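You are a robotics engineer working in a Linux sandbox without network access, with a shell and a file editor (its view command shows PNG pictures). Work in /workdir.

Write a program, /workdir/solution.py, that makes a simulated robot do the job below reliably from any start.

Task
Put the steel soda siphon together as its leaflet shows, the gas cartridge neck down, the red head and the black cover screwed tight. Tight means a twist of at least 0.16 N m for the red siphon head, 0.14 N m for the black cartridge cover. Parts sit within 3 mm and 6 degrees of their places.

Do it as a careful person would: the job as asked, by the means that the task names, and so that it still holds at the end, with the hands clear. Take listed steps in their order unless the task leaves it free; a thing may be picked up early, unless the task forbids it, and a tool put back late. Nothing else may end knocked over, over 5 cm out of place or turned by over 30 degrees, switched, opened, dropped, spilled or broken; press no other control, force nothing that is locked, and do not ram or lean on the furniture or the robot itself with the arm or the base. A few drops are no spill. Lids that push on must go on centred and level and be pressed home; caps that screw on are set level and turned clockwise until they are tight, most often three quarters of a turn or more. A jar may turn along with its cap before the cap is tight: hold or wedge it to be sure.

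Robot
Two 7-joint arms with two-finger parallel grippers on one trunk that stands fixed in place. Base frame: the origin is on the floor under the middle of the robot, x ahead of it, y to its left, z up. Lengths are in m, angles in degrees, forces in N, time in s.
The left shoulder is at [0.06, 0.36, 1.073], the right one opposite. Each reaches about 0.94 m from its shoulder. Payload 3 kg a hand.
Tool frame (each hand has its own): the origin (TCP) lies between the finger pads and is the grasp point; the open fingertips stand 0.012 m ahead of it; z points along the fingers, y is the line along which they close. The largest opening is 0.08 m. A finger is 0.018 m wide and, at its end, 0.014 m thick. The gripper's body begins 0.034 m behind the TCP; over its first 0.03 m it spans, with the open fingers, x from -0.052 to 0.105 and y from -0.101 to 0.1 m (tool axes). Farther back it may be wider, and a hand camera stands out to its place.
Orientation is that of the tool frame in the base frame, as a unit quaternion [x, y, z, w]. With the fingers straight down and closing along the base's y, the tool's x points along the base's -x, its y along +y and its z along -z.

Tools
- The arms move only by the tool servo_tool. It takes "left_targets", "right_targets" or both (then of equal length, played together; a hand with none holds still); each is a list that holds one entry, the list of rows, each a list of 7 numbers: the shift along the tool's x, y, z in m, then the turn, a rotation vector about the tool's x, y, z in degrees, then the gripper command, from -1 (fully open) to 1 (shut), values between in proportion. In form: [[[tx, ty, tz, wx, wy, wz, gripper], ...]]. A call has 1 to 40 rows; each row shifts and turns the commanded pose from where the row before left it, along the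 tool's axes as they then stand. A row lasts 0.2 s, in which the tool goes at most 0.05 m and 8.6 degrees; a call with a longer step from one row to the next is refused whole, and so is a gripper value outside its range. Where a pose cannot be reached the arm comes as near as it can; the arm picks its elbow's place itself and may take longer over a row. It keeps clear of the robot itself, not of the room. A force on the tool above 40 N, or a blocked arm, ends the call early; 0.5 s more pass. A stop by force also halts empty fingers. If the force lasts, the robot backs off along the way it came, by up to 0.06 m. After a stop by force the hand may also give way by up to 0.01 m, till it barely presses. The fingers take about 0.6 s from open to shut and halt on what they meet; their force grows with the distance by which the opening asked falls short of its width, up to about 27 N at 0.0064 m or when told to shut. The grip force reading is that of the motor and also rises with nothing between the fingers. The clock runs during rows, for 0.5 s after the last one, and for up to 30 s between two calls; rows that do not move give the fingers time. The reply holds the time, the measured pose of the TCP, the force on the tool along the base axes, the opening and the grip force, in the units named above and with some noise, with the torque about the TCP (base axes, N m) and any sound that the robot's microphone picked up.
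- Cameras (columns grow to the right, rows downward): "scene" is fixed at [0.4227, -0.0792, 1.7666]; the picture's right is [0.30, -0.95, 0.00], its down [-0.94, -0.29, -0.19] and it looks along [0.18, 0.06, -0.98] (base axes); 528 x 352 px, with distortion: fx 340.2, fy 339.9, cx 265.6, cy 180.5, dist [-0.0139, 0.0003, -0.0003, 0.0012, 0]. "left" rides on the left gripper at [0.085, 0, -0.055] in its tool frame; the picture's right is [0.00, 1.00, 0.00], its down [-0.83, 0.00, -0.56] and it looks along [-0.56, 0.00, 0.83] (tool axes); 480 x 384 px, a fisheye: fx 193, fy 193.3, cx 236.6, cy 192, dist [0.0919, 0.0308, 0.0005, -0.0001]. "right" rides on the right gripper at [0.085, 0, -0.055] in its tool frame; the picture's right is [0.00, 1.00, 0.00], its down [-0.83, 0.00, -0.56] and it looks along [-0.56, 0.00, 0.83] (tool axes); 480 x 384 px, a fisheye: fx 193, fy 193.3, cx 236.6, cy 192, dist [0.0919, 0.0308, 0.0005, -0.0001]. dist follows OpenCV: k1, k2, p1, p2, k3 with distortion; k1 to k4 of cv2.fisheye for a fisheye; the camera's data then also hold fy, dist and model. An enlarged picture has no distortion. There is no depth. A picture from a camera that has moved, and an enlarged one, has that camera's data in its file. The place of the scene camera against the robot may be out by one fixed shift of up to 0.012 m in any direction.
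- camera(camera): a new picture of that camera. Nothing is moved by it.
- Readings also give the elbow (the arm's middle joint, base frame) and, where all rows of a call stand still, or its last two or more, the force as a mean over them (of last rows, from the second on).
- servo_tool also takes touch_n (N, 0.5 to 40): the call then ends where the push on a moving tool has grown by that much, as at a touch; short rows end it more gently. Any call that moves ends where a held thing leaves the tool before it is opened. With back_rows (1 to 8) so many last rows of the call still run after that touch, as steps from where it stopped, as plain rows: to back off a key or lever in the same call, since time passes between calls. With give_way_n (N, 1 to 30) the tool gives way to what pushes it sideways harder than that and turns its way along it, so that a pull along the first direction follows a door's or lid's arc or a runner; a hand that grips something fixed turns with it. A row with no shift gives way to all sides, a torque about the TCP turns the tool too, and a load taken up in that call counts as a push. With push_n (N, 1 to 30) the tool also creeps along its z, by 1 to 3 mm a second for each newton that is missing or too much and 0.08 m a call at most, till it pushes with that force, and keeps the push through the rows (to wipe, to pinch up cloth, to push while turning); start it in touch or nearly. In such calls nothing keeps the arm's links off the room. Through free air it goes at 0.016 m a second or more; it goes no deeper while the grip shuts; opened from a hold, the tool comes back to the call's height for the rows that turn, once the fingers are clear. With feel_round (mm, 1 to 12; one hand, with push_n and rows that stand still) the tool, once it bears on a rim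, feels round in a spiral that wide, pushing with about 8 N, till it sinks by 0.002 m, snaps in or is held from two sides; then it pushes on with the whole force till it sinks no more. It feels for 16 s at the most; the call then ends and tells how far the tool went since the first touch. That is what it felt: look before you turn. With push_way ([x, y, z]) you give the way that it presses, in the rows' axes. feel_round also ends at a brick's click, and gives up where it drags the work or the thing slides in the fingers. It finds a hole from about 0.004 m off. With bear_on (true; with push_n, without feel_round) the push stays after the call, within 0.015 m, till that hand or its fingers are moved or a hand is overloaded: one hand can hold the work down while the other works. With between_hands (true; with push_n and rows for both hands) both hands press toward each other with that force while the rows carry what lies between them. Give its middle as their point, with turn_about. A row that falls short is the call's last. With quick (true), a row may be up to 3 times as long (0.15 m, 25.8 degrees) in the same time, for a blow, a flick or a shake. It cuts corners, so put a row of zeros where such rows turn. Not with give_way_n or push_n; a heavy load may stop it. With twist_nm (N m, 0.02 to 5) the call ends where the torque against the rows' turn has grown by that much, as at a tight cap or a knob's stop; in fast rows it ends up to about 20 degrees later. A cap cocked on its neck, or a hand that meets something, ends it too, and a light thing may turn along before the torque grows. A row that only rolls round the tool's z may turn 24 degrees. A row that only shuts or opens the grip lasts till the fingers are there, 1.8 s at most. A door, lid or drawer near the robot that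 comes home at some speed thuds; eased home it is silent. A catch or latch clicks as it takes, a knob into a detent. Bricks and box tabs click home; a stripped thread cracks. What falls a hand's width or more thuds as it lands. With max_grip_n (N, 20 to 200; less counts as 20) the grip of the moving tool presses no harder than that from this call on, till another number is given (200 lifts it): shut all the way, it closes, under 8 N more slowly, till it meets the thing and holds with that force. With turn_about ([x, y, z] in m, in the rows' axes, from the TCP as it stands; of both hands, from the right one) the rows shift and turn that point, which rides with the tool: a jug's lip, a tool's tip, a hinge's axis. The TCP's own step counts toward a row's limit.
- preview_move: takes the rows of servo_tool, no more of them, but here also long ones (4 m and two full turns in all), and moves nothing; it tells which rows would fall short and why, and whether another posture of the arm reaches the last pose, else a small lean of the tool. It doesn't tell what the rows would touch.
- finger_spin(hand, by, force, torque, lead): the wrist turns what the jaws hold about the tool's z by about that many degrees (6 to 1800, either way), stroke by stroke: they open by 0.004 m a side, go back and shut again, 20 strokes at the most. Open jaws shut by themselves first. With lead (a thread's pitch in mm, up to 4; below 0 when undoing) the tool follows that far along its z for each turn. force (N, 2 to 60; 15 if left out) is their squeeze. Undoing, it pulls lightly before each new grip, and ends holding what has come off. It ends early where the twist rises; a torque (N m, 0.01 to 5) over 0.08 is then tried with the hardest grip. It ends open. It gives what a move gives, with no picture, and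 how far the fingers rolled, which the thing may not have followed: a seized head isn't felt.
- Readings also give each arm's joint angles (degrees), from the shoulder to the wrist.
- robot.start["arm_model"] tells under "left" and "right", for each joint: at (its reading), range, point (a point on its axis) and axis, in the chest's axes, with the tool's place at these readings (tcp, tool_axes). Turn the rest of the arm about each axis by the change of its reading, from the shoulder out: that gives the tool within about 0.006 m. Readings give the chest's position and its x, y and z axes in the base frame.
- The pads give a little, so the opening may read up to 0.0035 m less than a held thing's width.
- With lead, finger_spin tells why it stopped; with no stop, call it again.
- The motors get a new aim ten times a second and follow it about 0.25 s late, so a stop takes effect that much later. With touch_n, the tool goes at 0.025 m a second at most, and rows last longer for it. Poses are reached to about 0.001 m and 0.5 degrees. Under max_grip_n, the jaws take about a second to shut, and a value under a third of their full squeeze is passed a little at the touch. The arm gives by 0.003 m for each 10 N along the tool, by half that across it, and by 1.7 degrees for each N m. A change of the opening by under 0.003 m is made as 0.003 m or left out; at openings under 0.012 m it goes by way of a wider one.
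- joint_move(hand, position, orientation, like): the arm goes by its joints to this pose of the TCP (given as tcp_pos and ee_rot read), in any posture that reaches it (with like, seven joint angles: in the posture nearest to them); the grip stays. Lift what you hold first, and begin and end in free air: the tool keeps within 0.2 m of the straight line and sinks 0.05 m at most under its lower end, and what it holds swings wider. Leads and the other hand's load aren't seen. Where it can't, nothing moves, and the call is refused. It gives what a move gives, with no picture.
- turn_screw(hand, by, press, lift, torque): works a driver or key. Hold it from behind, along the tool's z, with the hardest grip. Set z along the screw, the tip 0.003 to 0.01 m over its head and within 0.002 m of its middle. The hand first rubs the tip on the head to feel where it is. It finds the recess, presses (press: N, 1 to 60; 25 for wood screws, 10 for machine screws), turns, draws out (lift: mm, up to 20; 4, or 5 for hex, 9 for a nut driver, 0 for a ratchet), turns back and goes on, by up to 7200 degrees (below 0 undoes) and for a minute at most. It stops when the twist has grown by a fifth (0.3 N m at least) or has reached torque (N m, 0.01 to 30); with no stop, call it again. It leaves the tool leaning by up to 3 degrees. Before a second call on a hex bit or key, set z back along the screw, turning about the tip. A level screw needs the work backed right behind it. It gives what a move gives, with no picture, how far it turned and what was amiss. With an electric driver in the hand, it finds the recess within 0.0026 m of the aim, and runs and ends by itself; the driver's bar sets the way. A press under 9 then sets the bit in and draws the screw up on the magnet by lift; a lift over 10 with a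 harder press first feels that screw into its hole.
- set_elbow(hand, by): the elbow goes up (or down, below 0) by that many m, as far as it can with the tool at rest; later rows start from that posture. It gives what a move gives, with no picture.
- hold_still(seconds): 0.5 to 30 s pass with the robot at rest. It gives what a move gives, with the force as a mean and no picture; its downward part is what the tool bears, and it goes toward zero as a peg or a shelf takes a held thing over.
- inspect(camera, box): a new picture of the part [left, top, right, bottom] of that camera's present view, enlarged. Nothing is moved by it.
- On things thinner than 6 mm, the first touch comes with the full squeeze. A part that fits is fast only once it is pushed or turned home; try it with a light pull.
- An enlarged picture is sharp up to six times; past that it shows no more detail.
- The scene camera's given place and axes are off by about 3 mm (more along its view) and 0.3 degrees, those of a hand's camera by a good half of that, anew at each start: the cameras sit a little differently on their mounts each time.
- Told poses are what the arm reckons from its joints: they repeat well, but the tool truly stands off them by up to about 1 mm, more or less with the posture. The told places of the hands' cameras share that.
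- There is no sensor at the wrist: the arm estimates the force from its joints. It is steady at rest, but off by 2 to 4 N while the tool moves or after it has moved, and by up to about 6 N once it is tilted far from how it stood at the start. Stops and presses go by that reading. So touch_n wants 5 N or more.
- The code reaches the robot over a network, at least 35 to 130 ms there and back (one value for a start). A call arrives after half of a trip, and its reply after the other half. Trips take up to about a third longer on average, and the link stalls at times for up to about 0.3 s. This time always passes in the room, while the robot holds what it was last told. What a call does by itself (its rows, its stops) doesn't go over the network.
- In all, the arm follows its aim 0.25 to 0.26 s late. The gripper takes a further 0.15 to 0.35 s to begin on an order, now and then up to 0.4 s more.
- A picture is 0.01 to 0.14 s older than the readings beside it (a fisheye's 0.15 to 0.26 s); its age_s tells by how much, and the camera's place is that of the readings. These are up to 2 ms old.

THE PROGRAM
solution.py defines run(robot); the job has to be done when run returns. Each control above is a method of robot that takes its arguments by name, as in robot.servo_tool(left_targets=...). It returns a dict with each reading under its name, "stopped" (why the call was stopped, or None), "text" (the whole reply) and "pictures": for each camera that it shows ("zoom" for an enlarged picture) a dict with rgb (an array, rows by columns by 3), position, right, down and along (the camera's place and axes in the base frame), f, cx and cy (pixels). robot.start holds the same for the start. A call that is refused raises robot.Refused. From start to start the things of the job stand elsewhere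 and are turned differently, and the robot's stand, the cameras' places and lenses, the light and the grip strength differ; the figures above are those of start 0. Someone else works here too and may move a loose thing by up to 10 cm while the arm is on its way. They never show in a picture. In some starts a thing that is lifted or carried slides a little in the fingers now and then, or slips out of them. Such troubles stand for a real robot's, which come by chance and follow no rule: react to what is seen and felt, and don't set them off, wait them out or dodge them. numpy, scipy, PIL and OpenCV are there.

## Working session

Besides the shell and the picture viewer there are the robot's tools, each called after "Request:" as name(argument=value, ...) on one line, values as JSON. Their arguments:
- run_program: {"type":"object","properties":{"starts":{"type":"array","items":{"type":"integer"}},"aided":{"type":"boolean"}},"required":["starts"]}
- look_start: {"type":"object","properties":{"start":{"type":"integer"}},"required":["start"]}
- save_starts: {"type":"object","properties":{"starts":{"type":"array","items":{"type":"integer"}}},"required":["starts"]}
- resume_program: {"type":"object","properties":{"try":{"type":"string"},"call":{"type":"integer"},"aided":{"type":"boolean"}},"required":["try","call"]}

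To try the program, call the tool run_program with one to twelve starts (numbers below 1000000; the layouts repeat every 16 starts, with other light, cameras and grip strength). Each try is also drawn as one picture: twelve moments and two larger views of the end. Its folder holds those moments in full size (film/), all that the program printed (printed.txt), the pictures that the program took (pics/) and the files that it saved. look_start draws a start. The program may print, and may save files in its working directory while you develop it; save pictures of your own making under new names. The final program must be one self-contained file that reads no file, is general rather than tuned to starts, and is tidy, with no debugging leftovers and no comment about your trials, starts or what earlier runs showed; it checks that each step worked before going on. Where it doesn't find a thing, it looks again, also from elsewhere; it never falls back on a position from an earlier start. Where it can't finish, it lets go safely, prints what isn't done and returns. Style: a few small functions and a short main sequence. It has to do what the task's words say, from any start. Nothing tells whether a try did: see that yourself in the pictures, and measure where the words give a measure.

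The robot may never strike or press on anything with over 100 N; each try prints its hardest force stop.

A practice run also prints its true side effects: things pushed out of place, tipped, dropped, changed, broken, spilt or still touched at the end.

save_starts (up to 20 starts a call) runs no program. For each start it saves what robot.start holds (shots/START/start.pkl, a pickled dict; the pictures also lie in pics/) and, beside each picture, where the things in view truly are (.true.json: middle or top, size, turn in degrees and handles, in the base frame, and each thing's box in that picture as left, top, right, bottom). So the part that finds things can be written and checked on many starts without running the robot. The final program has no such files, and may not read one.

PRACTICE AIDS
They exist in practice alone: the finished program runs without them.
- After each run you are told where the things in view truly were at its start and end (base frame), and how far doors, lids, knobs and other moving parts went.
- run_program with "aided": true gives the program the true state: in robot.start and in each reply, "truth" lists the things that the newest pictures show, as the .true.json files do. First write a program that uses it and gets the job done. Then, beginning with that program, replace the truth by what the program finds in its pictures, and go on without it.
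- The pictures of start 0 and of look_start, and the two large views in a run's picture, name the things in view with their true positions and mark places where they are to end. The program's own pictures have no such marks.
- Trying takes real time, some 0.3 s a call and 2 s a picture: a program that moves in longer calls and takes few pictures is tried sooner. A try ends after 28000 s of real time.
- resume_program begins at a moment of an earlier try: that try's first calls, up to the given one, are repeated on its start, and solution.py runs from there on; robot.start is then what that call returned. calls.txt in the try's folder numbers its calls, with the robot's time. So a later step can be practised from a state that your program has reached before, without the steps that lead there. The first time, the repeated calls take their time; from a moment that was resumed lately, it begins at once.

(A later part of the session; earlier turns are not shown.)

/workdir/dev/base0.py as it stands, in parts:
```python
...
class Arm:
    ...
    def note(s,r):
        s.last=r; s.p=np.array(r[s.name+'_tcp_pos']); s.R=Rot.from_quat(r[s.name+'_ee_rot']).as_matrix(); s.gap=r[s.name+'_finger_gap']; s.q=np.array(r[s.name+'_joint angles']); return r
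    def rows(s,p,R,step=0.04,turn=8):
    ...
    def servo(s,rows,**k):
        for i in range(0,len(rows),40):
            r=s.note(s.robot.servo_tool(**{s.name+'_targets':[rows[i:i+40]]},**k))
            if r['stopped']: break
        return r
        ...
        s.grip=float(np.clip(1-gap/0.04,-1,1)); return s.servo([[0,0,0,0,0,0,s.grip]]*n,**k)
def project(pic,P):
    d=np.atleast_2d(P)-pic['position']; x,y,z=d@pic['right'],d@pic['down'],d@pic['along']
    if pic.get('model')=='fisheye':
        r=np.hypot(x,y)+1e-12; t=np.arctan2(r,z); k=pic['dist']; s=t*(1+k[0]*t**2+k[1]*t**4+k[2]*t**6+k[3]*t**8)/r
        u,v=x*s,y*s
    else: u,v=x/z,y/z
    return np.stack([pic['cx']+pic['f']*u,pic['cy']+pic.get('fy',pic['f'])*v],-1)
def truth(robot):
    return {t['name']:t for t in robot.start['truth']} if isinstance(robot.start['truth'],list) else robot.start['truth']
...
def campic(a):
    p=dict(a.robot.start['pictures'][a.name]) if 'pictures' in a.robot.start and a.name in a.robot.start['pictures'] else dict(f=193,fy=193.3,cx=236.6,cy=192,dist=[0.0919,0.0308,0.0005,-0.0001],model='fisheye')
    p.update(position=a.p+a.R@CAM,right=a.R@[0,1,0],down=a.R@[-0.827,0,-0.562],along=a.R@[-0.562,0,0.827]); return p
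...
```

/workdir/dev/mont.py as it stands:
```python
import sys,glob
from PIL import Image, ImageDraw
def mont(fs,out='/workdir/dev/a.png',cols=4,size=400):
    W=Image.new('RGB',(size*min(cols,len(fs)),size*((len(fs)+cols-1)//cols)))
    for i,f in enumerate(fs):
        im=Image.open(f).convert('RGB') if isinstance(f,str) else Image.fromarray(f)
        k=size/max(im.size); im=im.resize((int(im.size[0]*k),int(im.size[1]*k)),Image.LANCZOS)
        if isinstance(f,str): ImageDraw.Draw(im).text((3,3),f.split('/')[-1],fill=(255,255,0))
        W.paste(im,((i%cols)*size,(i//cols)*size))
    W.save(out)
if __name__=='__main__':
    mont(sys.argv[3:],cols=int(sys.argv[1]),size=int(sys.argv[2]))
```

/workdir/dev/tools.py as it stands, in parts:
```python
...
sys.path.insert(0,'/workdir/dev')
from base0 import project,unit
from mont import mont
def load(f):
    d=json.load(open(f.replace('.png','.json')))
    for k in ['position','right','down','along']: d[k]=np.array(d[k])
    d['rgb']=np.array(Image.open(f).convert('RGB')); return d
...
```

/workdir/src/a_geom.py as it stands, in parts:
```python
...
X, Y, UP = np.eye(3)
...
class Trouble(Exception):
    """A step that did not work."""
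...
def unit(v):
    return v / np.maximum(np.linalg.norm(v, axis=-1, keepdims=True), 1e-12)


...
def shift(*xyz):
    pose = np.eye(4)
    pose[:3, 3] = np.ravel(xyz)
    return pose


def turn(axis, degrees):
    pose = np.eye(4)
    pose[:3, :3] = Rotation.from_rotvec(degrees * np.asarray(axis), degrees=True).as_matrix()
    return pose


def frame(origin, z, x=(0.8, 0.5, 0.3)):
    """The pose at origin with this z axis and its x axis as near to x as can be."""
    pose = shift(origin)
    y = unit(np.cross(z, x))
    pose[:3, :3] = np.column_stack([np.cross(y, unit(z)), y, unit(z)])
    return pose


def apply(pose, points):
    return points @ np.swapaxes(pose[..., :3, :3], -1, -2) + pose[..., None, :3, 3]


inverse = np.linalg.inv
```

View /workdir/dev/a.png

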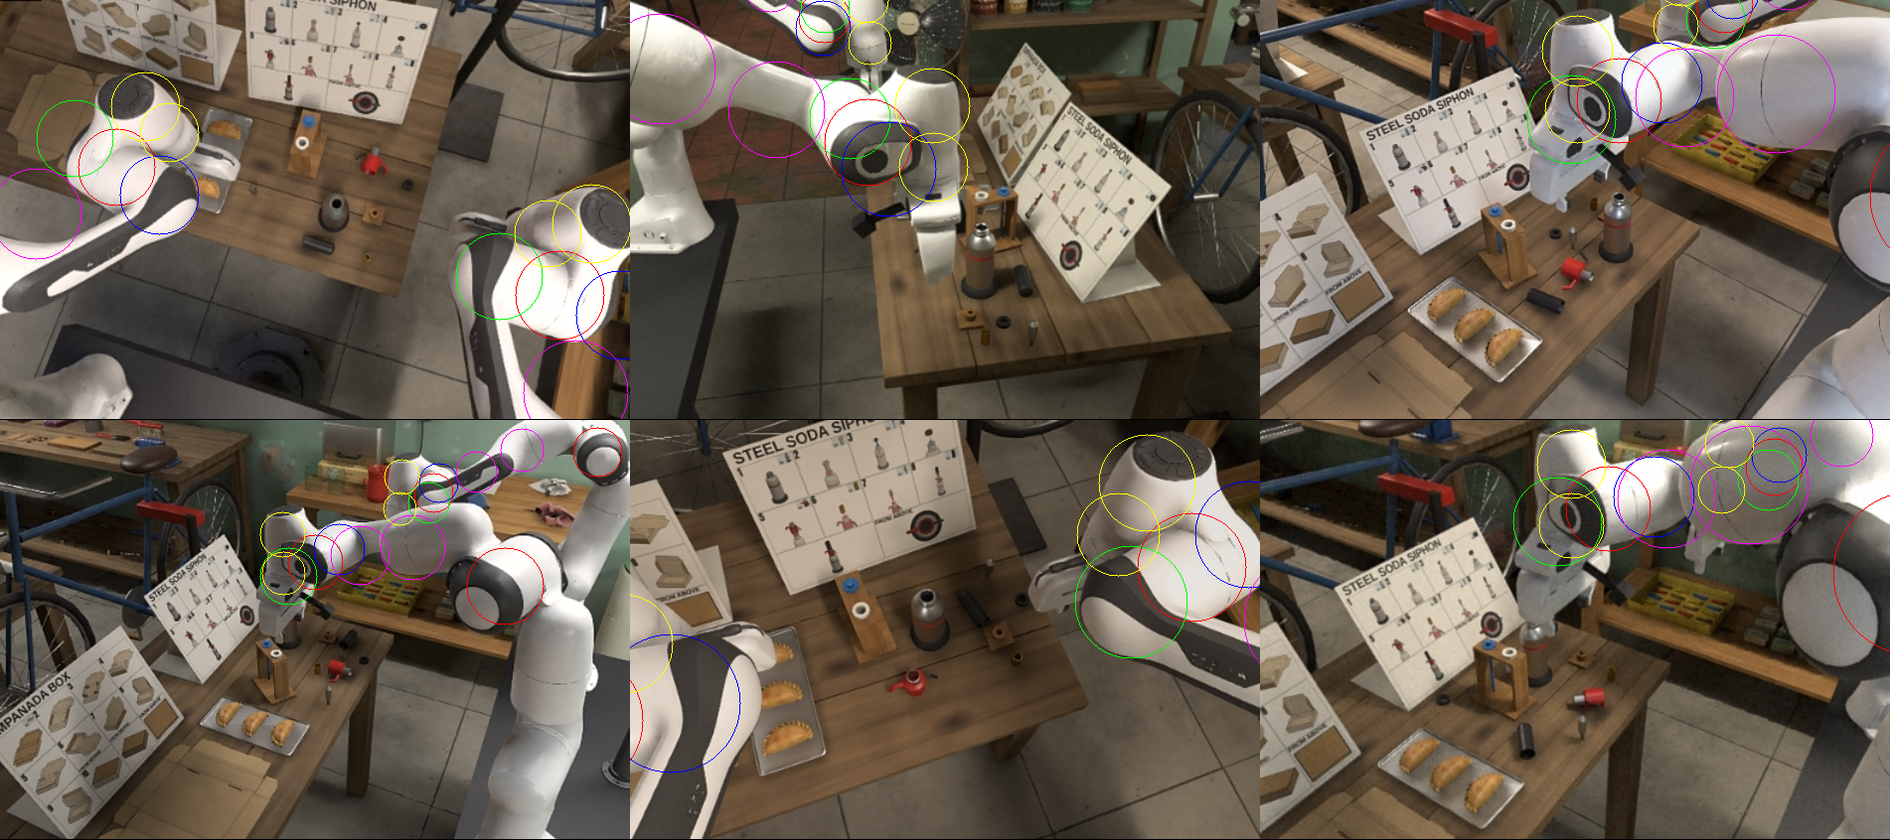

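```bash
cd /workdir; cat > src/d_arm.py <<'E'

# ---------------------------------------------------------------- collisions and reach

Block = namedtuple("Block", "pose half radius")   # a box, widened by radius round its z axis


def distance(block, points):
    local = np.abs((points - block.pose[:3, 3]) @ block.pose[:3, :3]) - block.half
    side = np.hypot(np.maximum(local[..., 0], 0), np.maximum(local[..., 1], 0)) - block.radius
    return np.hypot(np.maximum(side, 0), np.maximum(local[..., 2], 0))


def clearances(room, spheres):
    """For each set of spheres (x, y, z, r), the least gap to each block of the room."""
    return np.stack([(distance(b, spheres[..., :3]) - spheres[..., 3]).min(-1) for b in room], -1)


def carried(pose, spheres):
    centres = apply(pose, spheres[:, :3])
    return np.concatenate([centres, np.broadcast_to(spheres[:, 3:], centres[..., :1].shape)], -1)


def fill(low, high, radius, margin=0.0):
    """Spheres that fill a box given in mm."""
    ticks = [np.linspace(a + radius, b - radius, int((b - a) / (1.6 * radius) + 0.8)) for a, b in zip(low, high)]
    return np.array([[*p, radius + margin] for p in itertools.product(*ticks)]) / 1000


PALM = np.vstack([fill((-22, -103, -112), (22, 103, -34), 13, 3),
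                  fill((-52, -17, -84), (-28, 17, -44), 10, 4),
                  fill((72, -19, -86), (112, 19, -47), 13, 4),
                  fill((22, -12, -100), (80, 12, -68), 12, 4),
                  fill((-30, -100, -160), (30, 100, -105), 27, 4)])
FINGER = np.vstack([fill((-9, 0, -5), (9, 15, 12.5), 3.6), fill((-11, 10, -34), (11, 27, -5), 7)])


def hand_spheres(gap):
    finger = FINGER + [0, gap / 2, 0, 0]
    return np.vstack([PALM, finger, finger * [1, -1, 1, 1]])


class Chain:
    """The kinematics of one arm, for many postures at once."""
    REST = np.array([25, 15, 0, 100, 0, 70, -45])
    SEEDS = np.array([[25, 20, 0, 90, roll, 70, spin] for roll in (0, 100, -100) for spin in (-150, -45, 60)], float)

    def __init__(self, model, chest):
        self.at, self.axes = np.array(model["at"]), unit(np.array(model["axis"]))
        self.points = np.array(model["point"]) + chest
        self.low, self.high = np.array(model["range"]).T
        self.tool = frame(model["tcp"] + chest, *np.array(model["tool_axes"])[[2, 0]])
        self.inward = -np.sign(self.points[0, 1])

    def links(self, q):
        """The joints' points and axes and the tool's pose for each row of joint angles."""
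        pose, points, axes = np.tile(np.eye(4), (len(q), 1, 1)), [], []
        for point, axis, turned in zip(self.points, self.axes, np.radians(q - self.at).T[..., None, None]):
            skew = np.cross(np.eye(3), axis)
            points.append(pose[:, :3, :3] @ point + pose[:, :3, 3])
            axes.append(pose[:, :3, :3] @ axis)
            pose[:, :3, :3] = pose[:, :3, :3] @ (np.eye(3) + np.sin(turned) * skew + (1 - np.cos(turned)) * skew @ skew)
            pose[:, :3, 3] = points[-1] - pose[:, :3, :3] @ point
        return np.stack(points, 1), np.stack(axes, 1), pose @ self.tool

    def spheres(self, q):
        """Spheres round the elbow, the forearm and the wrist."""
        points, axes, tool = self.links(q)
        wrist, side = points[:, 5], self.inward * axes[:, 5]
        back = axes[:, 4] * np.sign(np.sum(axes[:, 4] * (points[:, 3] - wrist), 1, keepdims=True))
        spheres = [(wrist + b * back + s * side, r) for b, s, r in (
            (0, 0, .06), (0, .075, .062), (.06, .085, .048), (.12, .08, .048), (.18, .04, .068), (.25, 0, .072), (.32, 0, .075))]
        spheres += [(tool[:, :3, 3] - z * tool[:, :3, 2], .054) for z in (.145, .19, .25)]
        spheres += [((wrist + tool[:, :3, 3] - .19 * tool[:, :3, 2]) / 2, .06), (points[:, 3], .11)]
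        return np.stack([np.column_stack([c, np.full(len(q), r)]) for c, r in spheres], 1)

    def solve(self, goals, q, rounds, ease=0.0):
        """Joint angles near q for the goal poses, and which of them are reached."""
        for left in range(rounds, -1, -1):
            points, axes, tool = self.links(q)
            twist = Rotation.from_matrix(goals[:, :3, :3] @ np.swapaxes(tool[:, :3, :3], 1, 2)).as_rotvec()
            miss = np.hstack([goals[:, :3, 3] - tool[:, :3, 3], 0.25 * twist])[..., None]
            if not left:
                return q, np.linalg.norm(miss, axis=(1, 2)) < 0.001
            moves = np.concatenate([np.cross(axes, tool[:, None, :3, 3] - points), 0.25 * axes], 2)
            jacobian = np.swapaxes(moves, 1, 2)
            away = np.exp((self.low - q) / 15) - np.exp((q - self.high) / 15) + (self.REST - q) / 400
            drift = ease * (left > 5) * away[..., None]
            step = drift + moves @ np.linalg.solve(jacobian @ moves + 3e-4 * np.eye(6), miss - jacobian @ drift)
            step = np.degrees(step[..., 0])
            q = np.clip(q + step / np.maximum(1, np.abs(step).max(1, keepdims=True) / 25), self.low + 5, self.high - 5)

    def strain(self, q):
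        """How near postures come to a joint's end, a stretched arm or a straight wrist."""
        ends = np.exp((self.low - q) / 10) + np.exp((q - self.high) / 10)
        return (3 * ends.sum(-1) + 2 * np.exp((27 - q[..., 3]) / 10) + 2 * np.exp(-(q[..., 5] / 18) ** 2)
                + 0.2 * np.mean(((q - self.REST) / 60) ** 2, -1))

    def follow(self, ways, hand, room):
        """For each way (a row of tool poses): the best joint angles along it, and their cost."""
        def crowding(spheres):
            gaps = clearances(room, spheres)
            return np.where(gaps > 0, np.exp(-np.maximum(gaps, 0) / 0.01), np.inf).sum(-1)

        cost = crowding(carried(ways, hand)).max(1)
        which = np.repeat(np.flatnonzero(cost < np.inf), len(self.SEEDS))
        best, paths = np.full(len(ways), np.inf), np.zeros((*ways.shape[:2], 7))
        if len(which):
            q, good = self.solve(ways[which, 0], np.resize(self.SEEDS, (len(which), 7)), 30, 0.4)
            which, path = which[good], q[good, None]
        for k in range(1, ways.shape[1]):
            if len(which):
                q, good = self.solve(ways[which, k], path[:, -1], 6)
                good &= np.abs(q - path[:, -1]).max(1) < 35
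                which, path = which[good], np.concatenate([path, q[:, None]], 1)[good]
        if len(which):
            more = crowding(self.spheres(path.reshape(-1, 7))).reshape(path.shape[:2]) + self.strain(path)
            for way, total, angles in zip(which, cost[which] + more.max(1), path):
                if total < best[way]:
                    best[way], paths[way] = total, angles
        return paths, best

    def route(self, start, goal, hand, room):
        """Postures to pass from start to goal, joined by clear straight lines in joint space."""
        def gap(a, b):
            q = np.linspace(a, b, int(np.abs(a - b).max() / 2.5) + 3)
            spheres = np.concatenate([carried(self.links(q)[2], hand), self.spheres(q)], 1)
            gaps = clearances(room, spheres)
            travelled = np.abs(q[:, None] - np.array([start, goal])).max(2).min(1)
            return (gaps - np.minimum(0.02, travelled * 0.001 - 0.003)[:, None]).min()

        def raised(q, by):
            pose = self.links(q[None])[2]
            return self.solve(shift(by * (UP + 0.4 * unit(self.points[0] - pose[0, :3, 3]))) @ pose, q[None], 12)[0][0]

        for up, down in sorted(itertools.product((0, 0.06, 0.12, 0.2, 0.3), repeat=2), key=sum):
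            a, b = raised(start, up), raised(goal, down)
            for via in ([a, b], [a, raised((a + b) / 2, 0.15), b], [a, np.append(self.REST[:6] - [0, 35, 0, 0, 0, 0], b[6]), b]):
                stops = [start, *via, goal]
                if all(gap(p, q) > 0 for p, q in zip(stops, stops[1:])):
                    return [q for p, q in zip(stops, stops[1:]) if np.abs(p - q).max() > 0.5]
        raise Trouble("no clear way for the arm")


# ---------------------------------------------------------------- moving an arm

class Arm:
    """One arm with its hand and camera."""

    def __init__(self, robot, name):
        self.robot, self.name = robot, name
        self.chain = Chain(robot.start["arm_model"][name], np.array(robot.start["chest position"]))
        self.lens = robot.start["pictures"][name]
        self.grip, self.load = -1.0, np.zeros((0, 4))
        self.read(robot.start)

    def read(self, reply):
        self.pose = shift(reply[self.name + "_tcp_pos"])
        self.pose[:3, :3] = Rotation.from_quat(reply[self.name + "_ee_rot"]).as_matrix()
        self.q = np.array(reply[self.name + "_joint angles"])
        self.gap, self.force = reply[self.name + "_finger_gap"], np.array(reply[self.name + "_force"])
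        self.stopped = reply["stopped"]
        return reply

    def hand(self, gap=None):
        return np.vstack([hand_spheres(self.gap if gap is None else gap), self.load])

    def blocks(self):
        """This arm as an obstacle to the other."""
        palm = [Block(self.pose @ shift(0, 0, -0.075), (0.035, 0.115, 0.055), 0),
                Block(self.pose @ shift(0.03, 0, -0.07), (0.095, 0.03, 0.04), 0),
                Block(self.pose @ shift(0, 0, -0.01), (0.02, 0.075, 0.03), 0)]
        return palm + [Block(shift(s[:3]), (0, 0, s[3]), s[3]) for s in self.chain.spheres(self.q[None])[0]]

    def servo(self, rows, **options):
        rows = [[*map(float, row), self.grip] for row in rows]
        for first in range(0, len(rows), 40):
            reply = self.read(self.robot.servo_tool(**{self.name + "_targets": [rows[first:first + 40]]}, **options))
            if self.stopped:
                break
        return reply

    def move(self, goal, speed=0.1, **options):
        """Goes straight to the goal pose."""
        step = inverse(self.pose) @ goal
        twist = Rotation.from_matrix(step[:3, :3]).as_rotvec(degrees=True)
        n = int(max(np.linalg.norm(step[:3, 3]) / (0.2 * speed), np.linalg.norm(twist) / 6)) + 1
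        return self.servo([[*step[:3, 3] @ turn(twist, k / n)[:3, :3] / n, *twist / n] for k in range(n)], **options)

    def jaws(self, gap, **options):
        self.grip = float(np.clip(1 - gap / 0.04, -1, 1))
        self.servo([[0] * 6], **options)

    def travel(self, q, room):
        """Goes by the joints to the posture q, round everything in the room."""
        for stop in self.chain.route(self.q, q, self.hand(), room):
            for part_way in np.linspace(self.q, stop, int(np.abs(stop - self.q).max() / 50) + 2)[1:]:
                pose = self.chain.links(part_way[None])[2][0]
                self.read(self.robot.joint_move(hand=self.name, position=pose[:3, 3].tolist(), like=part_way.tolist(),
                                                orientation=Rotation.from_matrix(pose[:3, :3]).as_quat().tolist()))
                if self.stopped:
                    raise Trouble(self.stopped)
E
cat > dev/exp1.py <<'E'

def hand_down(p, yaw, lean=0):
    return turn(UP,yaw)[:, :] .dot(np.eye(4)) * 0 + shift(p) @ turn(UP, yaw) @ turn(Y, 180 - lean)
from base0 import project
CAM=shift(0.085,0,-0.055)@frame((0,0,0),(-0.562,0,0.827),(0,1,0))
def zoom(a,P,rad):
    c=a.pose@CAM; p=dict(a.lens,position=c[:3,3],right=c[:3,0],down=c[:3,1],along=c[:3,2]); d=np.linalg.norm(P-p['position']); u,v=project(p,P)[0]; h=max(rad/d*193,20)
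    box=[int(max(u-h,0)),int(max(v-h,0)),int(min(u+h,480)),int(min(v+h,384))]
    return a.robot.inspect(camera=a.name,box=box)['pictures']['zoom']
def run(robot):
    T={t['name']:t for t in robot.start['truth']}; C=lambda n:np.array(T[n]['centre'])
    L,R=Arm(robot,'left'),Arm(robot,'right')
    F=C('steel siphon flask')*[1,1,0]
    room=[Block(shift(0.7,0,0.64),(1,1,0.1),0),Block(shift(F+0.82*UP),(0,0,0.085),0.032),Block(shift(C('tube holder'))@turn(UP,T['tube holder']['yaw']),(0.02,0.06,0.07),0)]
    def go(a,pose):
        o=L if a is R else R
        rm=room+o.blocks()
        paths,cost=a.chain.follow(pose[None,None],a.hand(),rm)
        assert cost[0]<np.inf
        a.travel(paths[0,0],rm); e=inverse(pose)@a.pose
        print(a.name,'q',a.q,'planned',paths[0,0].round(0),'err',(e[:3,3]*1000).round(1),a.robot.hold_still(seconds=0.5)['time'])
        a.move(pose)
    def down(a,z,n=8):
        r=a.move(shift((z-a.pose[2,3])*UP)@a.pose,0.015,touch_n=n); print('down',z,a.pose[:3,3],a.force,r['stopped'],r['time'])
    def show(a,P,rads):
        for dz,rad in rads: zoom(a,P+dz*UP,rad)
    # flask side views
    go(R,hand_down(F+[0.0,-0.12,0.93],90,55)); show(R,F,[(0.83,0.1),(0.895,0.03)])
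    S=np.array([0.6,0.03,1.1])
    go(R,hand_down(S+[0,-0.12,-0.01],90,124))
    for n,tz,rads,seat in [('white level sleeve',0.894,[(-0.03,0.04)],0.919),('blue riser tube',0.895,[(-0.02,0.03),(-0.07,0.09),(-0.125,0.03)],0.928)]:
        P=C(n)*[1,1,0]
        L.jaws(0.045)
        go(L,hand_down(P+0.96*UP,-30,10)); zoom(L,P+0.885*UP,0.03)
        L.move(hand_down(P+(tz+0.001)*UP,-30,10)); L.jaws(0); print(n,L.gap,L.force); zoom(L,L.pose[:3,3]-0.01*UP,0.035)
        L.move(shift(-0.0,0,0.135)@L.pose,0.05); print(L.pose[:3,3],L.q,L.stopped)
        L.move(hand_down(S,-30,10)); zoom(L,S-0.02*UP,0.04); show(R,S,rads)
        R.move(shift(0,-0.15,0)@R.pose)
        L.move(hand_down(F+1.1*UP,-30,10)); L.move(hand_down(F+(seat+0.14*(n[0]=='b')+0.05*(n[0]=='w'))*UP,-30,10))
        down(L,seat-0.006); L.jaws(0.045); L.move(shift(0,0,0.07)@L.pose); zoom(L,F+0.91*UP,0.03)
        L.move(shift(0,0.15,0.05)@L.pose)
        R.move(shift(0,0.15,0)@R.pose)
    go(L,hand_down([0.5,0.4,1.15],0))
    go(R,hand_down(F+[0.0,-0.12,0.93],90,55)); show(R,F,[(0.905,0.03)])
    P=C('siphon gasket')*[1,1,0]; R.jaws(0.045)
    go(R,hand_down(P+0.83*UP,0)); R.move(hand_down(P+0.754*UP,0)); R.jaws(0); print('gasket',R.gap); zoom(R,R.pose[:3,3]-0.01*UP,0.03)
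    R.move(shift(0,0,0.25)@R.pose); R.move(hand_down(F+1.0*UP,0)); R.move(hand_down(F+0.95*UP,0)); zoom(R,R.pose[:3,3]-0.02*UP,0.04)
    down(R,0.925); R.jaws(0.045); R.move(shift(0,0,0.07)@R.pose); zoom(R,F+0.92*UP,0.03)
    go(R,hand_down(F+[0.0,-0.12,0.93],90,55)); show(R,F,[(0.905,0.03)])
E
cat > dev/mk.sh <<'E'
#!/bin/bash
cd /workdir; cat "$@" > solution.py
E
chmod +x dev/mk.sh; python3 - <<'E'
b=open('/workdir/dev/base0.py').read()
proj=b[b.index('def project'):b.index('def truth')]
s=open('/workdir/dev/exp1.py').read().replace('from base0 import project\n',proj).replace('turn(UP,yaw)[:, :] .dot(np.eye(4)) * 0 + ','')
open('/workdir/dev/exp1.py','w').write(s)
E
dev/mk.sh src/a_geom.py src/d_arm.py dev/exp1.py; python3 -c "
import sys; sys.path.insert(0,'/workdir')
from solution import *
print(hand_down([0,0,0],0,30).round(2))"
```

```text
[[-0.87  0.    0.5   0.  ]
 [ 0.    1.    0.    0.  ]
 [-0.5   0.   -0.87  0.  ]
 [ 0.    0.    0.    1.  ]]
```

Request:
run_program(starts=[0], aided=true)

```text
start 0: the program crashed; ended at 8 s after 8 calls; force stops 0; side effects: none; picture: runs/006_start0/film.png
truly, at the start (base frame, m): steel siphon flask middle [0.619, -0.069, 0.822], turned 106.0 degrees; white level sleeve middle [0.736, 0.046, 0.864], turned -88.0 degrees; blue riser tube middle [0.792, 0.048, 0.824], turned -88.0 degrees; siphon gasket middle [0.758, -0.229, 0.744], turned 133.0 degrees; brass gas valve middle [0.541, -0.176, 0.756], turned 177.0 degrees; gas cartridge middle [0.618, 0.142, 0.773], turned -106.0 degrees; red siphon head middle [0.788, -0.126, 0.76], turned 85.0 degrees; black cartridge cover middle [0.538, -0.056, 0.756], turned -92.0 degrees; empanada middle [0.597, 0.275, 0.759], turned -86.0 degrees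; empanada middle [0.68, 0.275, 0.759], turned -93.0 degrees; baking tray middle [0.675, 0.275, 0.745], turned -90.0 degrees; empanada middle [0.763, 0.275, 0.759], turned -88.0 degrees; tube holder middle [0.764, 0.047, 0.81], turned -88.0 degrees; empanada box inner wall middle [0.675, 0.393, 0.741], turned to 0.0 degrees (shut 90.0, open 0.0); empanada box wall top middle [0.675, 0.418, 0.741], turned to -0.0 degrees (shut 90.0, open 0.0); empanada box left front ear middle [0.546, 0.442, 0.741], turned to -0.0 degrees (shut 90.0, open 0.0)
truly, at the end (base frame, m): steel siphon flask middle [0.619, -0.069, 0.822], turned 106.0 degrees; white level sleeve middle [0.736, 0.046, 0.864], turned -88.0 degrees; blue riser tube middle [0.792, 0.048, 0.824], turned -88.0 degrees; siphon gasket middle [0.758, -0.229, 0.744], turned 133.0 degrees; brass gas valve middle [0.541, -0.176, 0.756], turned 177.0 degrees; gas cartridge middle [0.618, 0.142, 0.773], turned -106.0 degrees; red siphon head middle [0.788, -0.126, 0.76], turned 85.0 degrees; black cartridge cover middle [0.538, -0.056, 0.756], turned -92.0 degrees; cartridge holder middle [0.655, -0.165, 0.753], turned -90.0 degrees; empanada middle [0.597, 0.275, 0.759], turned -86.0 degrees; empanada middle [0.68, 0.275, 0.759], turned -93.0 degrees; baking tray middle [0.675, 0.275, 0.745], turned -90.0 degrees; tube holder middle [0.764, 0.047, 0.81], turned -88.0 degrees; empanada middle [0.763, 0.275, 0.759], turned -88.0 degrees; empanada box inner wall middle [0.675, 0.393, 0.741], turned to 0.0 degrees (shut 90.0, open 0.0); empanada box wall top middle [0.675, 0.418, 0.741], turned to -0.0 degrees (shut 90.0, open 0.0)
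truly, parts that move: empanada box inner wall turns from 90 (shut) to 0 (open) degrees: 0 at the start, 0 to 0 on the way, 0 at the end; empanada box wall top turns from 90 (shut) to 0 (open) degrees: -0 at the start, -0 to -0 on the way, -0 at the end; empanada box left front ear turns from 90 (shut) to 0 (open) degrees: -0 at the start, -0 to -0 on the way, -0 at the end
right q [   1.2   20.3    3.2  120.    67.6   60.5 -133.1] planned [   3.   20.    2.  120.   68.   61. -133.] err [-0.3  0.4  0.3] 6.8
Traceback (most recent call last):
  File "solution.py", line 292, in run
    go(R,hand_down(S+[0,-0.12,-0.01],90,124))
    ~~^^^^^^^^^^^^^^^^^^^^^^^^^^^^^^^^^^^^^^^
  File "solution.py", line 282, in go
    a.travel(paths[0,0],rm); e=inverse(pose)@a.pose
    ~~~~~~~~^^^^^^^^^^^^^^^
  File "solution.py", line 253, in travel
    self.read(self.robot.joint_move(hand=self.name, position=pose[:3, 3].tolist(), like=part_way.tolist(),
              ~~~~~~~~~~~~~~~~~~~~~^^^^^^^^^^^^^^^^^^^^^^^^^^^^^^^^^^^^^^^^^^^^^^^^^^^^^^^^^^^^^^^^^^^^^^^
Refused: it found no way there; nothing moved
```

```bash
cd /workdir; cat runs/006*/calls.txt; cat > dev/fake.py <<'E'
import pickle, json, numpy as np
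class Fake:
    class Refused(Exception): pass
    def __init__(s,n): s.start=pickle.load(open(f'/workdir/shots/{n}/start.pkl','rb'))
def truth(n):
    th={}
    for c in ['scene','left','right']:
        for t in json.load(open(f'/workdir/shots/{n}/pics/000_{c}.true.json'))['things']: th[t['name']]=t
    return th
E
python3 - <<'E'
import sys,time; sys.path[:0]=['/workdir','/workdir/dev']
from solution import *; from fake import *
np.set_printoptions(suppress=True,precision=3,linewidth=200)
r=Fake(0); L,R=Arm(r,'left'),Arm(r,'right')
R.q=np.array([1.2,20.3,3.2,120,67.6,60.5,-133.1])
F=np.array([0.619,-0.069,0])
room=[Block(shift(0.7,0,0.64),(1,1,0.1),0),Block(shift(F+0.82*UP),(0,0,0.085),0.032)]+L.blocks()
pose=hand_down(np.array([0.6,0.03,1.1])+[0,-0.12,-0.01],90,124)
t=time.time();paths,cost=R.chain.follow(pose[None,None],R.hand(),room); print(paths,cost,time.time()-t)
st=R.chain.route(R.q,paths[0,0],R.hand(),room); print(st,time.time()-t)
q=np.linspace(R.q,st[0],7); print(np.c_[q,R.chain.links(q)[2][:,:3,3]])
E
```

```text
1 1.9 s joint_move
2 3.8 s joint_move
3 5.6 s joint_move
4 6.8 s hold_still
5 7.6 s servo_tool
6 7.8 s inspect
7 7.9 s inspect
[[[  -7.778   28.492   15.69   120.028  109.46   109.347 -146.478]]] [0.253] 0.015737295150756836
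[array([  -7.778,   28.492,   15.69 ,  120.028,  109.46 ,  109.347, -146.478])] 0.03874325752258301
[[   1.2     20.3      3.2    120.      67.6     60.5   -133.1      0.619   -0.189    0.93 ]
 [  -0.296   21.665    5.282  120.005   74.577   68.641 -135.33     0.606   -0.156    0.942]
 [  -1.793   23.031    7.363  120.009   81.553   76.782 -137.559    0.597   -0.127    0.963]
 [  -3.289   24.396    9.445  120.014   88.53    84.923 -139.789    0.593   -0.105    0.99 ]
 [  -4.785   25.762   11.527  120.018   95.507   93.065 -142.018    0.592   -0.091    1.021]
 [  -6.282   27.127   13.608  120.023  102.483  101.206 -144.248    0.595   -0.086    1.056]
 [  -7.778   28.492   15.69   120.028  109.46   109.347 -146.478    0.6     -0.09     1.09 ]]
```

```bash
cd /workdir; sed -n '1,/^def run/p' dev/exp1.py | head -n -1 > dev/common.py; cat > dev/exp2.py <<'E'
def run(robot):
    np.set_printoptions(suppress=True,precision=0,linewidth=200)
    L,R=Arm(robot,'left'),Arm(robot,'right')
    room=[Block(shift(0.7,0,0.64),(1,1,0.27),0),Block(shift(1.1,0,0.8),(0.2,1,0.25),0)]
    L.move(hand_down([0.4,0.55,1.15],0),0.2)
    room+=L.blocks()
    rng=np.random.default_rng(0)
    for i in range(24):
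        while True:
            pose=hand_down([rng.uniform(.55,.82),rng.uniform(-.2,.2),rng.uniform(.98,1.08)],rng.uniform(-180,180),rng.choice([0,0,20,-20,40,-40,90,-90,70,-70,110]))
            paths,cost=R.chain.follow(pose[None,None],R.hand(),room)
            if cost[0]<2.5: break
        goal=paths[0,0]; t0=robot.hold_still(seconds=0.5)['time']; q0=R.q
        if i%2:
            try: R.travel(goal,room); how='joint'
            except robot.Refused as e: how='REFUSED '+str(e)
        else:
            stops=[R.q]+R.chain.route(R.q,goal,R.hand(),room)
            q=np.vstack([np.linspace(a,b,int(np.abs(a-b).max()/5)+2)[1:] for a,b in zip(stops,stops[1:])])
            P=[R.pose,*R.chain.links(q)[2]]
            rows=[]
            for a,b in zip(P,P[1:]):
                s=inverse(a)@b; w=Rotation.from_matrix(s[:3,:3]).as_rotvec(degrees=True); n=int(max(np.linalg.norm(s[:3,3])/0.045,np.linalg.norm(w)/8))+1
                rows+=[[*s[:3,3]@turn(w,k/n)[:3,:3]/n,*w/n] for k in range(n)]
            R.servo(rows); how=f'servo {len(rows)} {R.stopped}'
        e=inverse(pose)@R.pose
        print(i,how,'from',q0,'goal',goal,'dq',R.q-goal,'err',e[:3,3]*1000,round(np.degrees(Rotation.from_matrix(e[:3,:3]).magnitude()),1),'t',round(robot.hold_still(seconds=0.5)['time']-t0-.6,1))
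    print('end')
E
dev/mk.sh src/a_geom.py src/d_arm.py dev/common.py dev/exp2.py
```

```text
(no output)
```

Request:
run_program(starts=[9])

```text
start 9: the program ran to its end; ended at 219 s after 112 calls; force stops 0; side effects: none; picture: runs/007_start9/film.png
truly, at the start (base frame, m): steel siphon flask middle [0.758, -0.04, 0.822], turned 73.0 degrees; white level sleeve middle [0.778, 0.074, 0.864], turned -85.0 degrees; blue riser tube middle [0.834, 0.079, 0.824], turned -85.0 degrees; siphon gasket middle [0.765, -0.241, 0.744], turned 148.0 degrees; brass gas valve middle [0.644, -0.178, 0.756], turned 51.0 degrees; gas cartridge middle [0.84, -0.196, 0.773], turned -147.0 degrees; red siphon head middle [0.662, 0.024, 0.772], turned -91.0 degrees; black cartridge cover middle [0.776, -0.136, 0.756], turned 14.0 degrees; cartridge holder middle [0.705, -0.165, 0.753], turned -90.0 degrees; empanada middle [0.647, 0.275, 0.759], turned -86.0 degrees; empanada middle [0.73, 0.275, 0.759], turned -93.0 degrees; baking tray middle [0.725, 0.275, 0.745], turned -90.0 degrees; empanada middle [0.813, 0.275, 0.759], turned -88.0 degrees; empanada box inner wall middle [0.725, 0.393, 0.741], turned to 0.0 degrees (shut 90.0, open 0.0); empanada box wall top middle [0.725, 0.418, 0.741], turned to -0.0 degrees (shut 90.0, open 0.0); empanada box left front ear middle [0.596, 0.442, 0.741], turned to -0.0 degrees (shut 90.0, open 0.0)
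truly, at the end (base frame, m): steel siphon flask middle [0.758, -0.04, 0.822], turned 73.0 degrees; white level sleeve middle [0.778, 0.074, 0.864], turned -85.0 degrees; blue riser tube middle [0.834, 0.079, 0.824], turned -85.0 degrees; siphon gasket middle [0.765, -0.241, 0.744], turned 148.0 degrees; brass gas valve middle [0.644, -0.178, 0.756], turned 51.0 degrees; red siphon head middle [0.662, 0.024, 0.772], turned -91.0 degrees; black cartridge cover middle [0.776, -0.136, 0.756], turned 14.0 degrees; tube holder middle [0.806, 0.076, 0.81], turned -85.0 degrees; empanada middle [0.647, 0.275, 0.759], turned -86.0 degrees; empanada middle [0.73, 0.275, 0.759], turned -93.0 degrees; baking tray middle [0.725, 0.275, 0.745], turned -90.0 degrees; empanada middle [0.813, 0.275, 0.759], turned -88.0 degrees; empanada box inner wall middle [0.725, 0.393, 0.741], turned to 0.0 degrees (shut 90.0, open 0.0); cartridge holder middle [0.705, -0.165, 0.753], turned -90.0 degrees; empanada box wall top middle [0.725, 0.418, 0.741], turned to -0.0 degrees (shut 90.0, open 0.0); empanada box left front ear middle [0.596, 0.442, 0.741], turned to -0.0 degrees (shut 90.0, open 0.0)
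truly, parts that move: empanada box inner wall turns from 90 (shut) to 0 (open) degrees: 0 at the start, 0 to 0 on the way, 0 at the end; empanada box wall top turns from 90 (shut) to 0 (open) degrees: -0 at the start, -0 to -0 on the way, -0 at the end; empanada box left front ear turns from 90 (shut) to 0 (open) degrees: -0 at the start, -0 to -0 on the way, -0 at the end; empanada box front wall turns from 90 (shut) to 0 (open) degrees: -0 at the start, -0 to -0 on the way, -0 at the end
  12.   27.   25.   92.  -10.   84. -174.] dq [ 13.  -2. -16.   0.   6.  -0.  -4.] err [-0. -0.  0.] 0.3 t 6.3
9 joint from [  25.   25.    9.   92.   -3.   83. -178.] goal [24. 46.  4. 50. 14. 94. 57.] dq [ 0. -0. -1. -0.  1.  0. -0.] err [ 0.  0. -0.] 0.1 t 10.2
10 servo 28 None from [24. 46.  4. 50. 14. 94. 57.] goal [ 26.  62.  -0.  31.   0.  87. -82.] dq [ -4.  -0.  13.   1. -11.  -0.   3.] err [0. 1. 0.] 0.1 t 6.8
11 joint from [ 22.  62.  13.  32. -11.  87. -80.] goal [ 65.  32.  -5. 103. -91.  85. -46.] dq [-1. -0.  2. -0. -1.  1.  0.] err [ 1. -0. -0.] 0.0 t 4.2
12 servo 30 None from [ 63.  32.  -4. 102. -92.  86. -46.] goal [ 80.  45. -44.  78.  10.  70.  97.] dq [-24.  -8.  34.  -0. -25.   1.  13.] err [ 0. -0.  0.] 0.4 t 7.1
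13 joint from [ 56.  37.  -9.  78. -14.  71. 110.] goal [ 63.  39. -16.  90. -98.  65. -48.] dq [-0.  0.  0. -0.  0.  0. -0.] err [-0. -1. -0.] 0.3 t 7.5
14 servo 44 None from [ 63.  39. -16.  90. -98.  65. -48.] goal [ 22.  41. -12.  67.   8.  73.  36.] dq [-5. -0.  7. -0. -5. -1.  2.] err [-2.  0.  0.] 0.6 t 10.5
15 joint from [17. 40. -5. 67.  4. 72. 37.] goal [ 19.  51.  23.  62.  62.  46. -99.] dq [-1.  0.  1. -0. -1. -0.  0.] err [-0. -0.  0.] 0.2 t 6.0
16 servo 12 None from [ 18.  52.  25.  62.  61.  46. -98.] goal [ 21.  47.  -2.  59.   1.  74. -42.] dq [  8.   1. -14.  -0.  11.   1.  -4.] err [ 1.  1. -0.] 0.4 t 3.7
17 joint from [ 29.  48. -16.  59.  12.  75. -46.] goal [ 20.  45.  -3.  54.   5. 101.  10.] dq [ 0. -0. -0.  0. -0. -0. -0.] err [ 0. -0. -0.] 0.3 t 3.4
18 servo 24 None from [ 20.  45.  -3.  54.   5. 100.  10.] goal [  52.   21.   -3.  117. -110.   72.  -38.] dq [ 6.  0. -6. -0.  2. -2.  0.] err [ 0. -1.  1.] 0.2 t 5.9
19 joint from [  58.   21.   -9.  117. -109.   70.  -38.] goal [ 18.   7.   9. 133. 135.  59.  26.] dq [ 3. -0. -3. -0. -0.  0.  0.] err [-1.  0. -0.] 0.2 t 11.0
20 servo 34 None from [ 21.   7.   6. 133. 135.  59.  26.] goal [105.  56. -71.  99.  14.  53.  78.] dq [-51. -27.  67.  -3. -58.  11.  33.] err [-1.  1. -1.] 0.4 t 7.9
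21 joint from [ 54.  28.  -4.  96. -44.  64. 111.] goal [ 36.  54.  -9.  42. -12.  90. -74.] dq [-2. -0.  4. -0. -3.  0.  1.] err [-1.  0.  0.] 0.1 t 8.2
22 servo 7 None from [ 34.  54.  -5.  42. -15.  90. -73.] goal [ 66.  60. -22.  45. -42. 115. -65.] dq [-1. -1.  3.  0. -2.  0.  1.] err [ 0. -1.  1.] 0.3 t 3.3
23 joint from [ 65.  59. -19.  45. -44. 116. -65.] goal [12. 67. 22. 50. 64. 99. 66.] dq [ 0.  0.  0. -0. -0. -0.  0.] err [-0.  1.  0.] 0.1 t 7.5
end
```

```bash
cd /workdir; cat runs/007*/printed.txt | tr -d '.' | tr -s ' '
```

```text
0 servo 34 None from [ 6 6 5 117 -1 57 12] goal [ 7 36 19 82 -12 64 -157] dq [-7 2 10 -0 -7 1 3] err [-0 -0 1] 04 t 79
1 joint from [ 0 38 29 82 -19 66 -154] goal [ -7 50 48 81 -129 29 102] dq [ 0 -0 -0 -0 0 0 0] err [0 0 0] 04 t 112
2 servo 27 None from [ -7 50 48 81 -129 29 102] goal [25 34 -9 71 5 76 1] dq [-44 17 73 -3 -50 10 22] err [-1 -1 -0] 07 t 65
3 joint from [-19 51 65 68 -45 86 23] goal [ 1 28 33 98 -17 59 -184] dq [-1 0 1 -0 -0 0 0] err [0 0 0] 01 t 93
4 servo 31 None from [ 1 28 34 98 -18 59 -184] goal [ 53 35 -18 98 -125 49 -30] dq [-26 -1 31 2 -8 10 -8] err [ 0 -0 -1] 03 t 73
5 joint from [ 28 34 12 100 -133 59 -38] goal [ 86 59 -65 67 12 89 101] dq [-1 -1 2 -0 -2 0 1] err [ 0 -0 -0] 02 t 71
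6 servo 35 None from [ 85 58 -63 67 10 89 102] goal [ -33 39 58 99 -148 16 -62] dq [ 53 -11 -60 15 144 -48 -114] err [0 0 0] 02 t 85
7 joint from [ 20 29 -2 114 -4 -32 -176] goal [ 52 39 -14 92 -68 103 -49] dq [-0 0 0 -0 0 0 0] err [-0 0 0] 02 t 81
8 servo 26 None from [ 51 39 -13 92 -68 103 -49] goal [ 12 27 25 92 -10 84 -174] dq [ 13 -2 -16 0 6 -0 -4] err [-0 -0 0] 03 t 63
9 joint from [ 25 25 9 92 -3 83 -178] goal [24 46 4 50 14 94 57] dq [ 0 -0 -1 -0 1 0 -0] err [ 0 0 -0] 01 t 102
10 servo 28 None from [24 46 4 50 14 94 57] goal [ 26 62 -0 31 0 87 -82] dq [ -4 -0 13 1 -11 -0 3] err [0 1 0] 01 t 68
11 joint from [ 22 62 13 32 -11 87 -80] goal [ 65 32 -5 103 -91 85 -46] dq [-1 -0 2 -0 -1 1 0] err [ 1 -0 -0] 00 t 42
12 servo 30 None from [ 63 32 -4 102 -92 86 -46] goal [ 80 45 -44 78 10 70 97] dq [-24 -8 34 -0 -25 1 13] err [ 0 -0 0] 04 t 71
13 joint from [ 56 37 -9 78 -14 71 110] goal [ 63 39 -16 90 -98 65 -48] dq [-0 0 0 -0 0 0 -0] err [-0 -1 -0] 03 t 75
14 servo 44 None from [ 63 39 -16 90 -98 65 -48] goal [ 22 41 -12 67 8 73 36] dq [-5 -0 7 -0 -5 -1 2] err [-2 0 0] 06 t 105
15 joint from [17 40 -5 67 4 72 37] goal [ 19 51 23 62 62 46 -99] dq [-1 0 1 -0 -1 -0 0] err [-0 -0 0] 02 t 60
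16 servo 12 None from [ 18 52 25 62 61 46 -98] goal [ 21 47 -2 59 1 74 -42] dq [ 8 1 -14 -0 11 1 -4] err [ 1 1 -0] 04 t 37
17 joint from [ 29 48 -16 59 12 75 -46] goal [ 20 45 -3 54 5 101 10] dq [ 0 -0 -0 0 -0 -0 -0] err [ 0 -0 -0] 03 t 34
18 servo 24 None from [ 20 45 -3 54 5 100 10] goal [ 52 21 -3 117 -110 72 -38] dq [ 6 0 -6 -0 2 -2 0] err [ 0 -1 1] 02 t 59
19 joint from [ 58 21 -9 117 -109 70 -38] goal [ 18 7 9 133 135 59 26] dq [ 3 -0 -3 -0 -0 0 0] err [-1 0 -0] 02 t 110
20 servo 34 None from [ 21 7 6 133 135 59 26] goal [105 56 -71 99 14 53 78] dq [-51 -27 67 -3 -58 11 33] err [-1 1 -1] 04 t 79
21 joint from [ 54 28 -4 96 -44 64 111] goal [ 36 54 -9 42 -12 90 -74] dq [-2 -0 4 -0 -3 0 1] err [-1 0 0] 01 t 82
22 servo 7 None from [ 34 54 -5 42 -15 90 -73] goal [ 66 60 -22 45 -42 115 -65] dq [-1 -1 3 0 -2 0 1] err [ 0 -1 1] 03 t 33
23 joint from [ 65 59 -19 45 -44 116 -65] goal [12 67 22 50 64 99 66] dq [ 0 0 0 -0 -0 -0 0] err [-0 1 0] 01 t 75
end
```

```bash
cd /workdir; python3 - <<'E'
s=open('src/d_arm.py').read()
a=s.index('    def move(self, goal'); 
s=s[:a]+'''    def move(self, *goals, speed=0.1, **options):
        """Goes through the goal poses in straight lines."""
        rows = []
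        for start, goal in zip((self.pose, *goals), goals):
            step = inverse(start) @ goal
            twist = Rotation.from_matrix(step[:3, :3]).as_rotvec(degrees=True)
            n = int(max(np.linalg.norm(step[:3, 3]) / (0.2 * speed), np.linalg.norm(twist) / 7)) + 1
            rows += [[*step[:3, 3] @ turn(twist, k / n)[:3, :3] / n, *twist / n] for k in range(n)]
        return self.servo(rows, **options)

    def jaws(self, gap, **options):
        self.grip = float(np.clip(1 - gap / 0.04, -1, 1))
        self.servo([[0] * 6], **options)

    def travel(self, q, room):
        """Goes by the joints to the posture q, round everything in the room."""
        stops = [self.q, *self.chain.route(self.q, q, self.hand(), room)]
        for a, b in zip(stops, stops[1:]):
            legs = np.linspace(a, b, int(np.abs(b - a).max() / 60) + 2)
            for start, end in zip(legs, legs[1:]):
                poses = self.chain.links(np.linspace(start, end, 13)[1:])[2]
                try:
                    self.read(self.robot.joint_move(
                        hand=self.name, position=poses[-1, :3, 3].tolist(), like=end.tolist(),
                        orientation=Rotation.from_matrix(poses[-1, :3, :3]).as_quat().tolist()))
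                except self.robot.Refused:
                    print("REFUSED", start.round(), end.round(), poses[-1, :3, 3])  #DEV
                    self.move(*poses, speed=0.15)
                if self.stopped:
                    raise Trouble(self.stopped)
'''
open('src/d_arm.py','w').write(s)
s=open('dev/exp1.py').read()
s=s[s.index('def run'):].replace("@a.pose,0.015,","@a.pose,speed=0.015,").replace("@L.pose,0.05)","@L.pose,speed=0.05)").replace("    # flask side views\n","    L.move(hand_down([0.5,0.4,1.1],0))\n")
open('dev/exp1.py','w').write(s)
E
dev/mk.sh src/a_geom.py src/d_arm.py dev/common.py dev/exp1.py
```

```text
(no output)
```

Request:
run_program(starts=[0], aided=true)

```text
start 0: the program crashed; ended at 65 s after 47 calls; force stops 0; side effects: ss tube is still touched; picture: runs/008_start0/film.png
truly, at the start (base frame, m): steel siphon flask middle [0.619, -0.069, 0.822], turned 106.0 degrees; white level sleeve middle [0.736, 0.046, 0.864], turned -88.0 degrees; blue riser tube middle [0.792, 0.048, 0.824], turned -88.0 degrees; siphon gasket middle [0.758, -0.229, 0.744], turned 133.0 degrees; brass gas valve middle [0.541, -0.176, 0.756], turned 177.0 degrees; gas cartridge middle [0.618, 0.142, 0.773], turned -106.0 degrees; red siphon head middle [0.788, -0.126, 0.76], turned 85.0 degrees; black cartridge cover middle [0.538, -0.056, 0.756], turned -92.0 degrees; empanada middle [0.597, 0.275, 0.759], turned -86.0 degrees; empanada middle [0.68, 0.275, 0.759], turned -93.0 degrees; baking tray middle [0.675, 0.275, 0.745], turned -90.0 degrees; empanada middle [0.763, 0.275, 0.759], turned -88.0 degrees; tube holder middle [0.764, 0.047, 0.81], turned -88.0 degrees; empanada box inner wall middle [0.675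, 0.393, 0.741], turned to 0.0 degrees (shut 90.0, open 0.0); empanada box wall top middle [0.675, 0.418, 0.741], turned to -0.0 degrees (shut 90.0, open 0.0); empanada box left front ear middle [0.546, 0.442, 0.741], turned to -0.0 degrees (shut 90.0, open 0.0)
truly, at the end (base frame, m): steel siphon flask middle [0.619, -0.069, 0.822], turned 105.0 degrees; white level sleeve middle [0.619, -0.069, 0.889], turned -92.0 degrees; blue riser tube middle [0.602, 0.03, 1.027], turned -88.0 degrees; siphon gasket middle [0.758, -0.229, 0.744], turned 133.0 degrees; brass gas valve middle [0.541, -0.176, 0.756], turned 177.0 degrees; gas cartridge middle [0.618, 0.142, 0.773], turned -106.0 degrees; red siphon head middle [0.788, -0.126, 0.76], turned 85.0 degrees; black cartridge cover middle [0.538, -0.056, 0.756], turned -92.0 degrees; tube holder middle [0.764, 0.047, 0.81], turned -88.0 degrees; empanada middle [0.597, 0.275, 0.759], turned -86.0 degrees; empanada middle [0.68, 0.275, 0.759], turned -93.0 degrees; baking tray middle [0.675, 0.275, 0.745], turned -90.0 degrees
truly, parts that move: empanada box inner wall turns from 90 (shut) to 0 (open) degrees: 0 at the start, 0 to 0 on the way, 0 at the end; empanada box wall top turns from 90 (shut) to 0 (open) degrees: -0 at the start, -0 to -0 on the way, -0 at the end; empanada box left front ear turns from 90 (shut) to 0 (open) degrees: -0 at the start, -0 to -0 on the way, -0 at the end; empanada box left side turns from 90 (shut) to 0 (open) degrees: 0 at the start, 0 to 0 on the way, 0 at the end; empanada box front wall turns from 90 (shut) to 0 (open) degrees: -0 at the start, -0 to -0 on the way, -0 at the end
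right q [   0.8   20.3    3.7  120.    67.5   60.3 -133. ] planned [   3.   20.    2.  120.   68.   61. -133.] err [ 0.  -0.2 -0.6] 9.9
REFUSED [   1.   20.    4.  120.   68.   61. -133.] [  -8.   28.   16.  120.  109.  109. -146.] [ 0.6  -0.09  1.09]
right q [ -11.5   28.9   19.7  120.   108.   107.7 -147. ] planned [  -8.   28.   16.  120.  109.  109. -146.] err [-0.1  0.3  0.4] 15.4
left q [23.6 36.2  1.5 85.5  0.1 48.6 -5.2] planned [24. 36.  1. 86.  0. 48. -6.] err [ 0.2 -0.1  0.8] 21.1
white level sleeve 0.0284 [-0.8  1.1 -1.6]
[0.7354 0.0466 1.0305] [23.1 32.1  2.1 81.4 -0.1 56.7 -4.9] None
down 0.913 [ 0.6199 -0.0685  0.921 ] [-2.5  0.3  0.3] stopped in row 20 (left hand): the force on the tool changed by as much as was asked; the commanded pose now lies on the row's line, as far along as the tool got 42.0
left q [22.1 47.4  1.2 66.2  0.4 56.5 -7.3] planned [22. 47.  1. 66.  1. 57. -7.] err [0.2 0.  0.4] 53.6
blue riser tube 0.0116 [-0.4  1.1  2.1]
[0.792  0.0479 1.0318] [21.7 44.7  1.8 60.2  0.  65.1 -7.4] None
Traceback (most recent call last):
  File "solution.py", line 309, in run
    L.move(hand_down(S,-30,10)); zoom(L,S-0.02*UP,0.04); show(R,S,rads)
                                                         ~~~~^^^^^^^^^^
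  File "solution.py", line 298, in show
    for dz,rad in rads: zoom(a,P+dz*UP,rad)
                        ~~~~^^^^^^^^^^^^^^^
  File "solution.py", line 281, in zoom
    return a.robot.inspect(camera=a.name,box=box)['pictures']['zoom']
           ~~~~~~~~~~~~~~~^^^^^^^^^^^^^^^^^^^^^^^
Refused: -74 is not a number from 0 to 384
```

```bash
cd /workdir; python3 dev/mont.py 5 380 runs/008*/pics/*zoom.png
```

```text
(no output)
```

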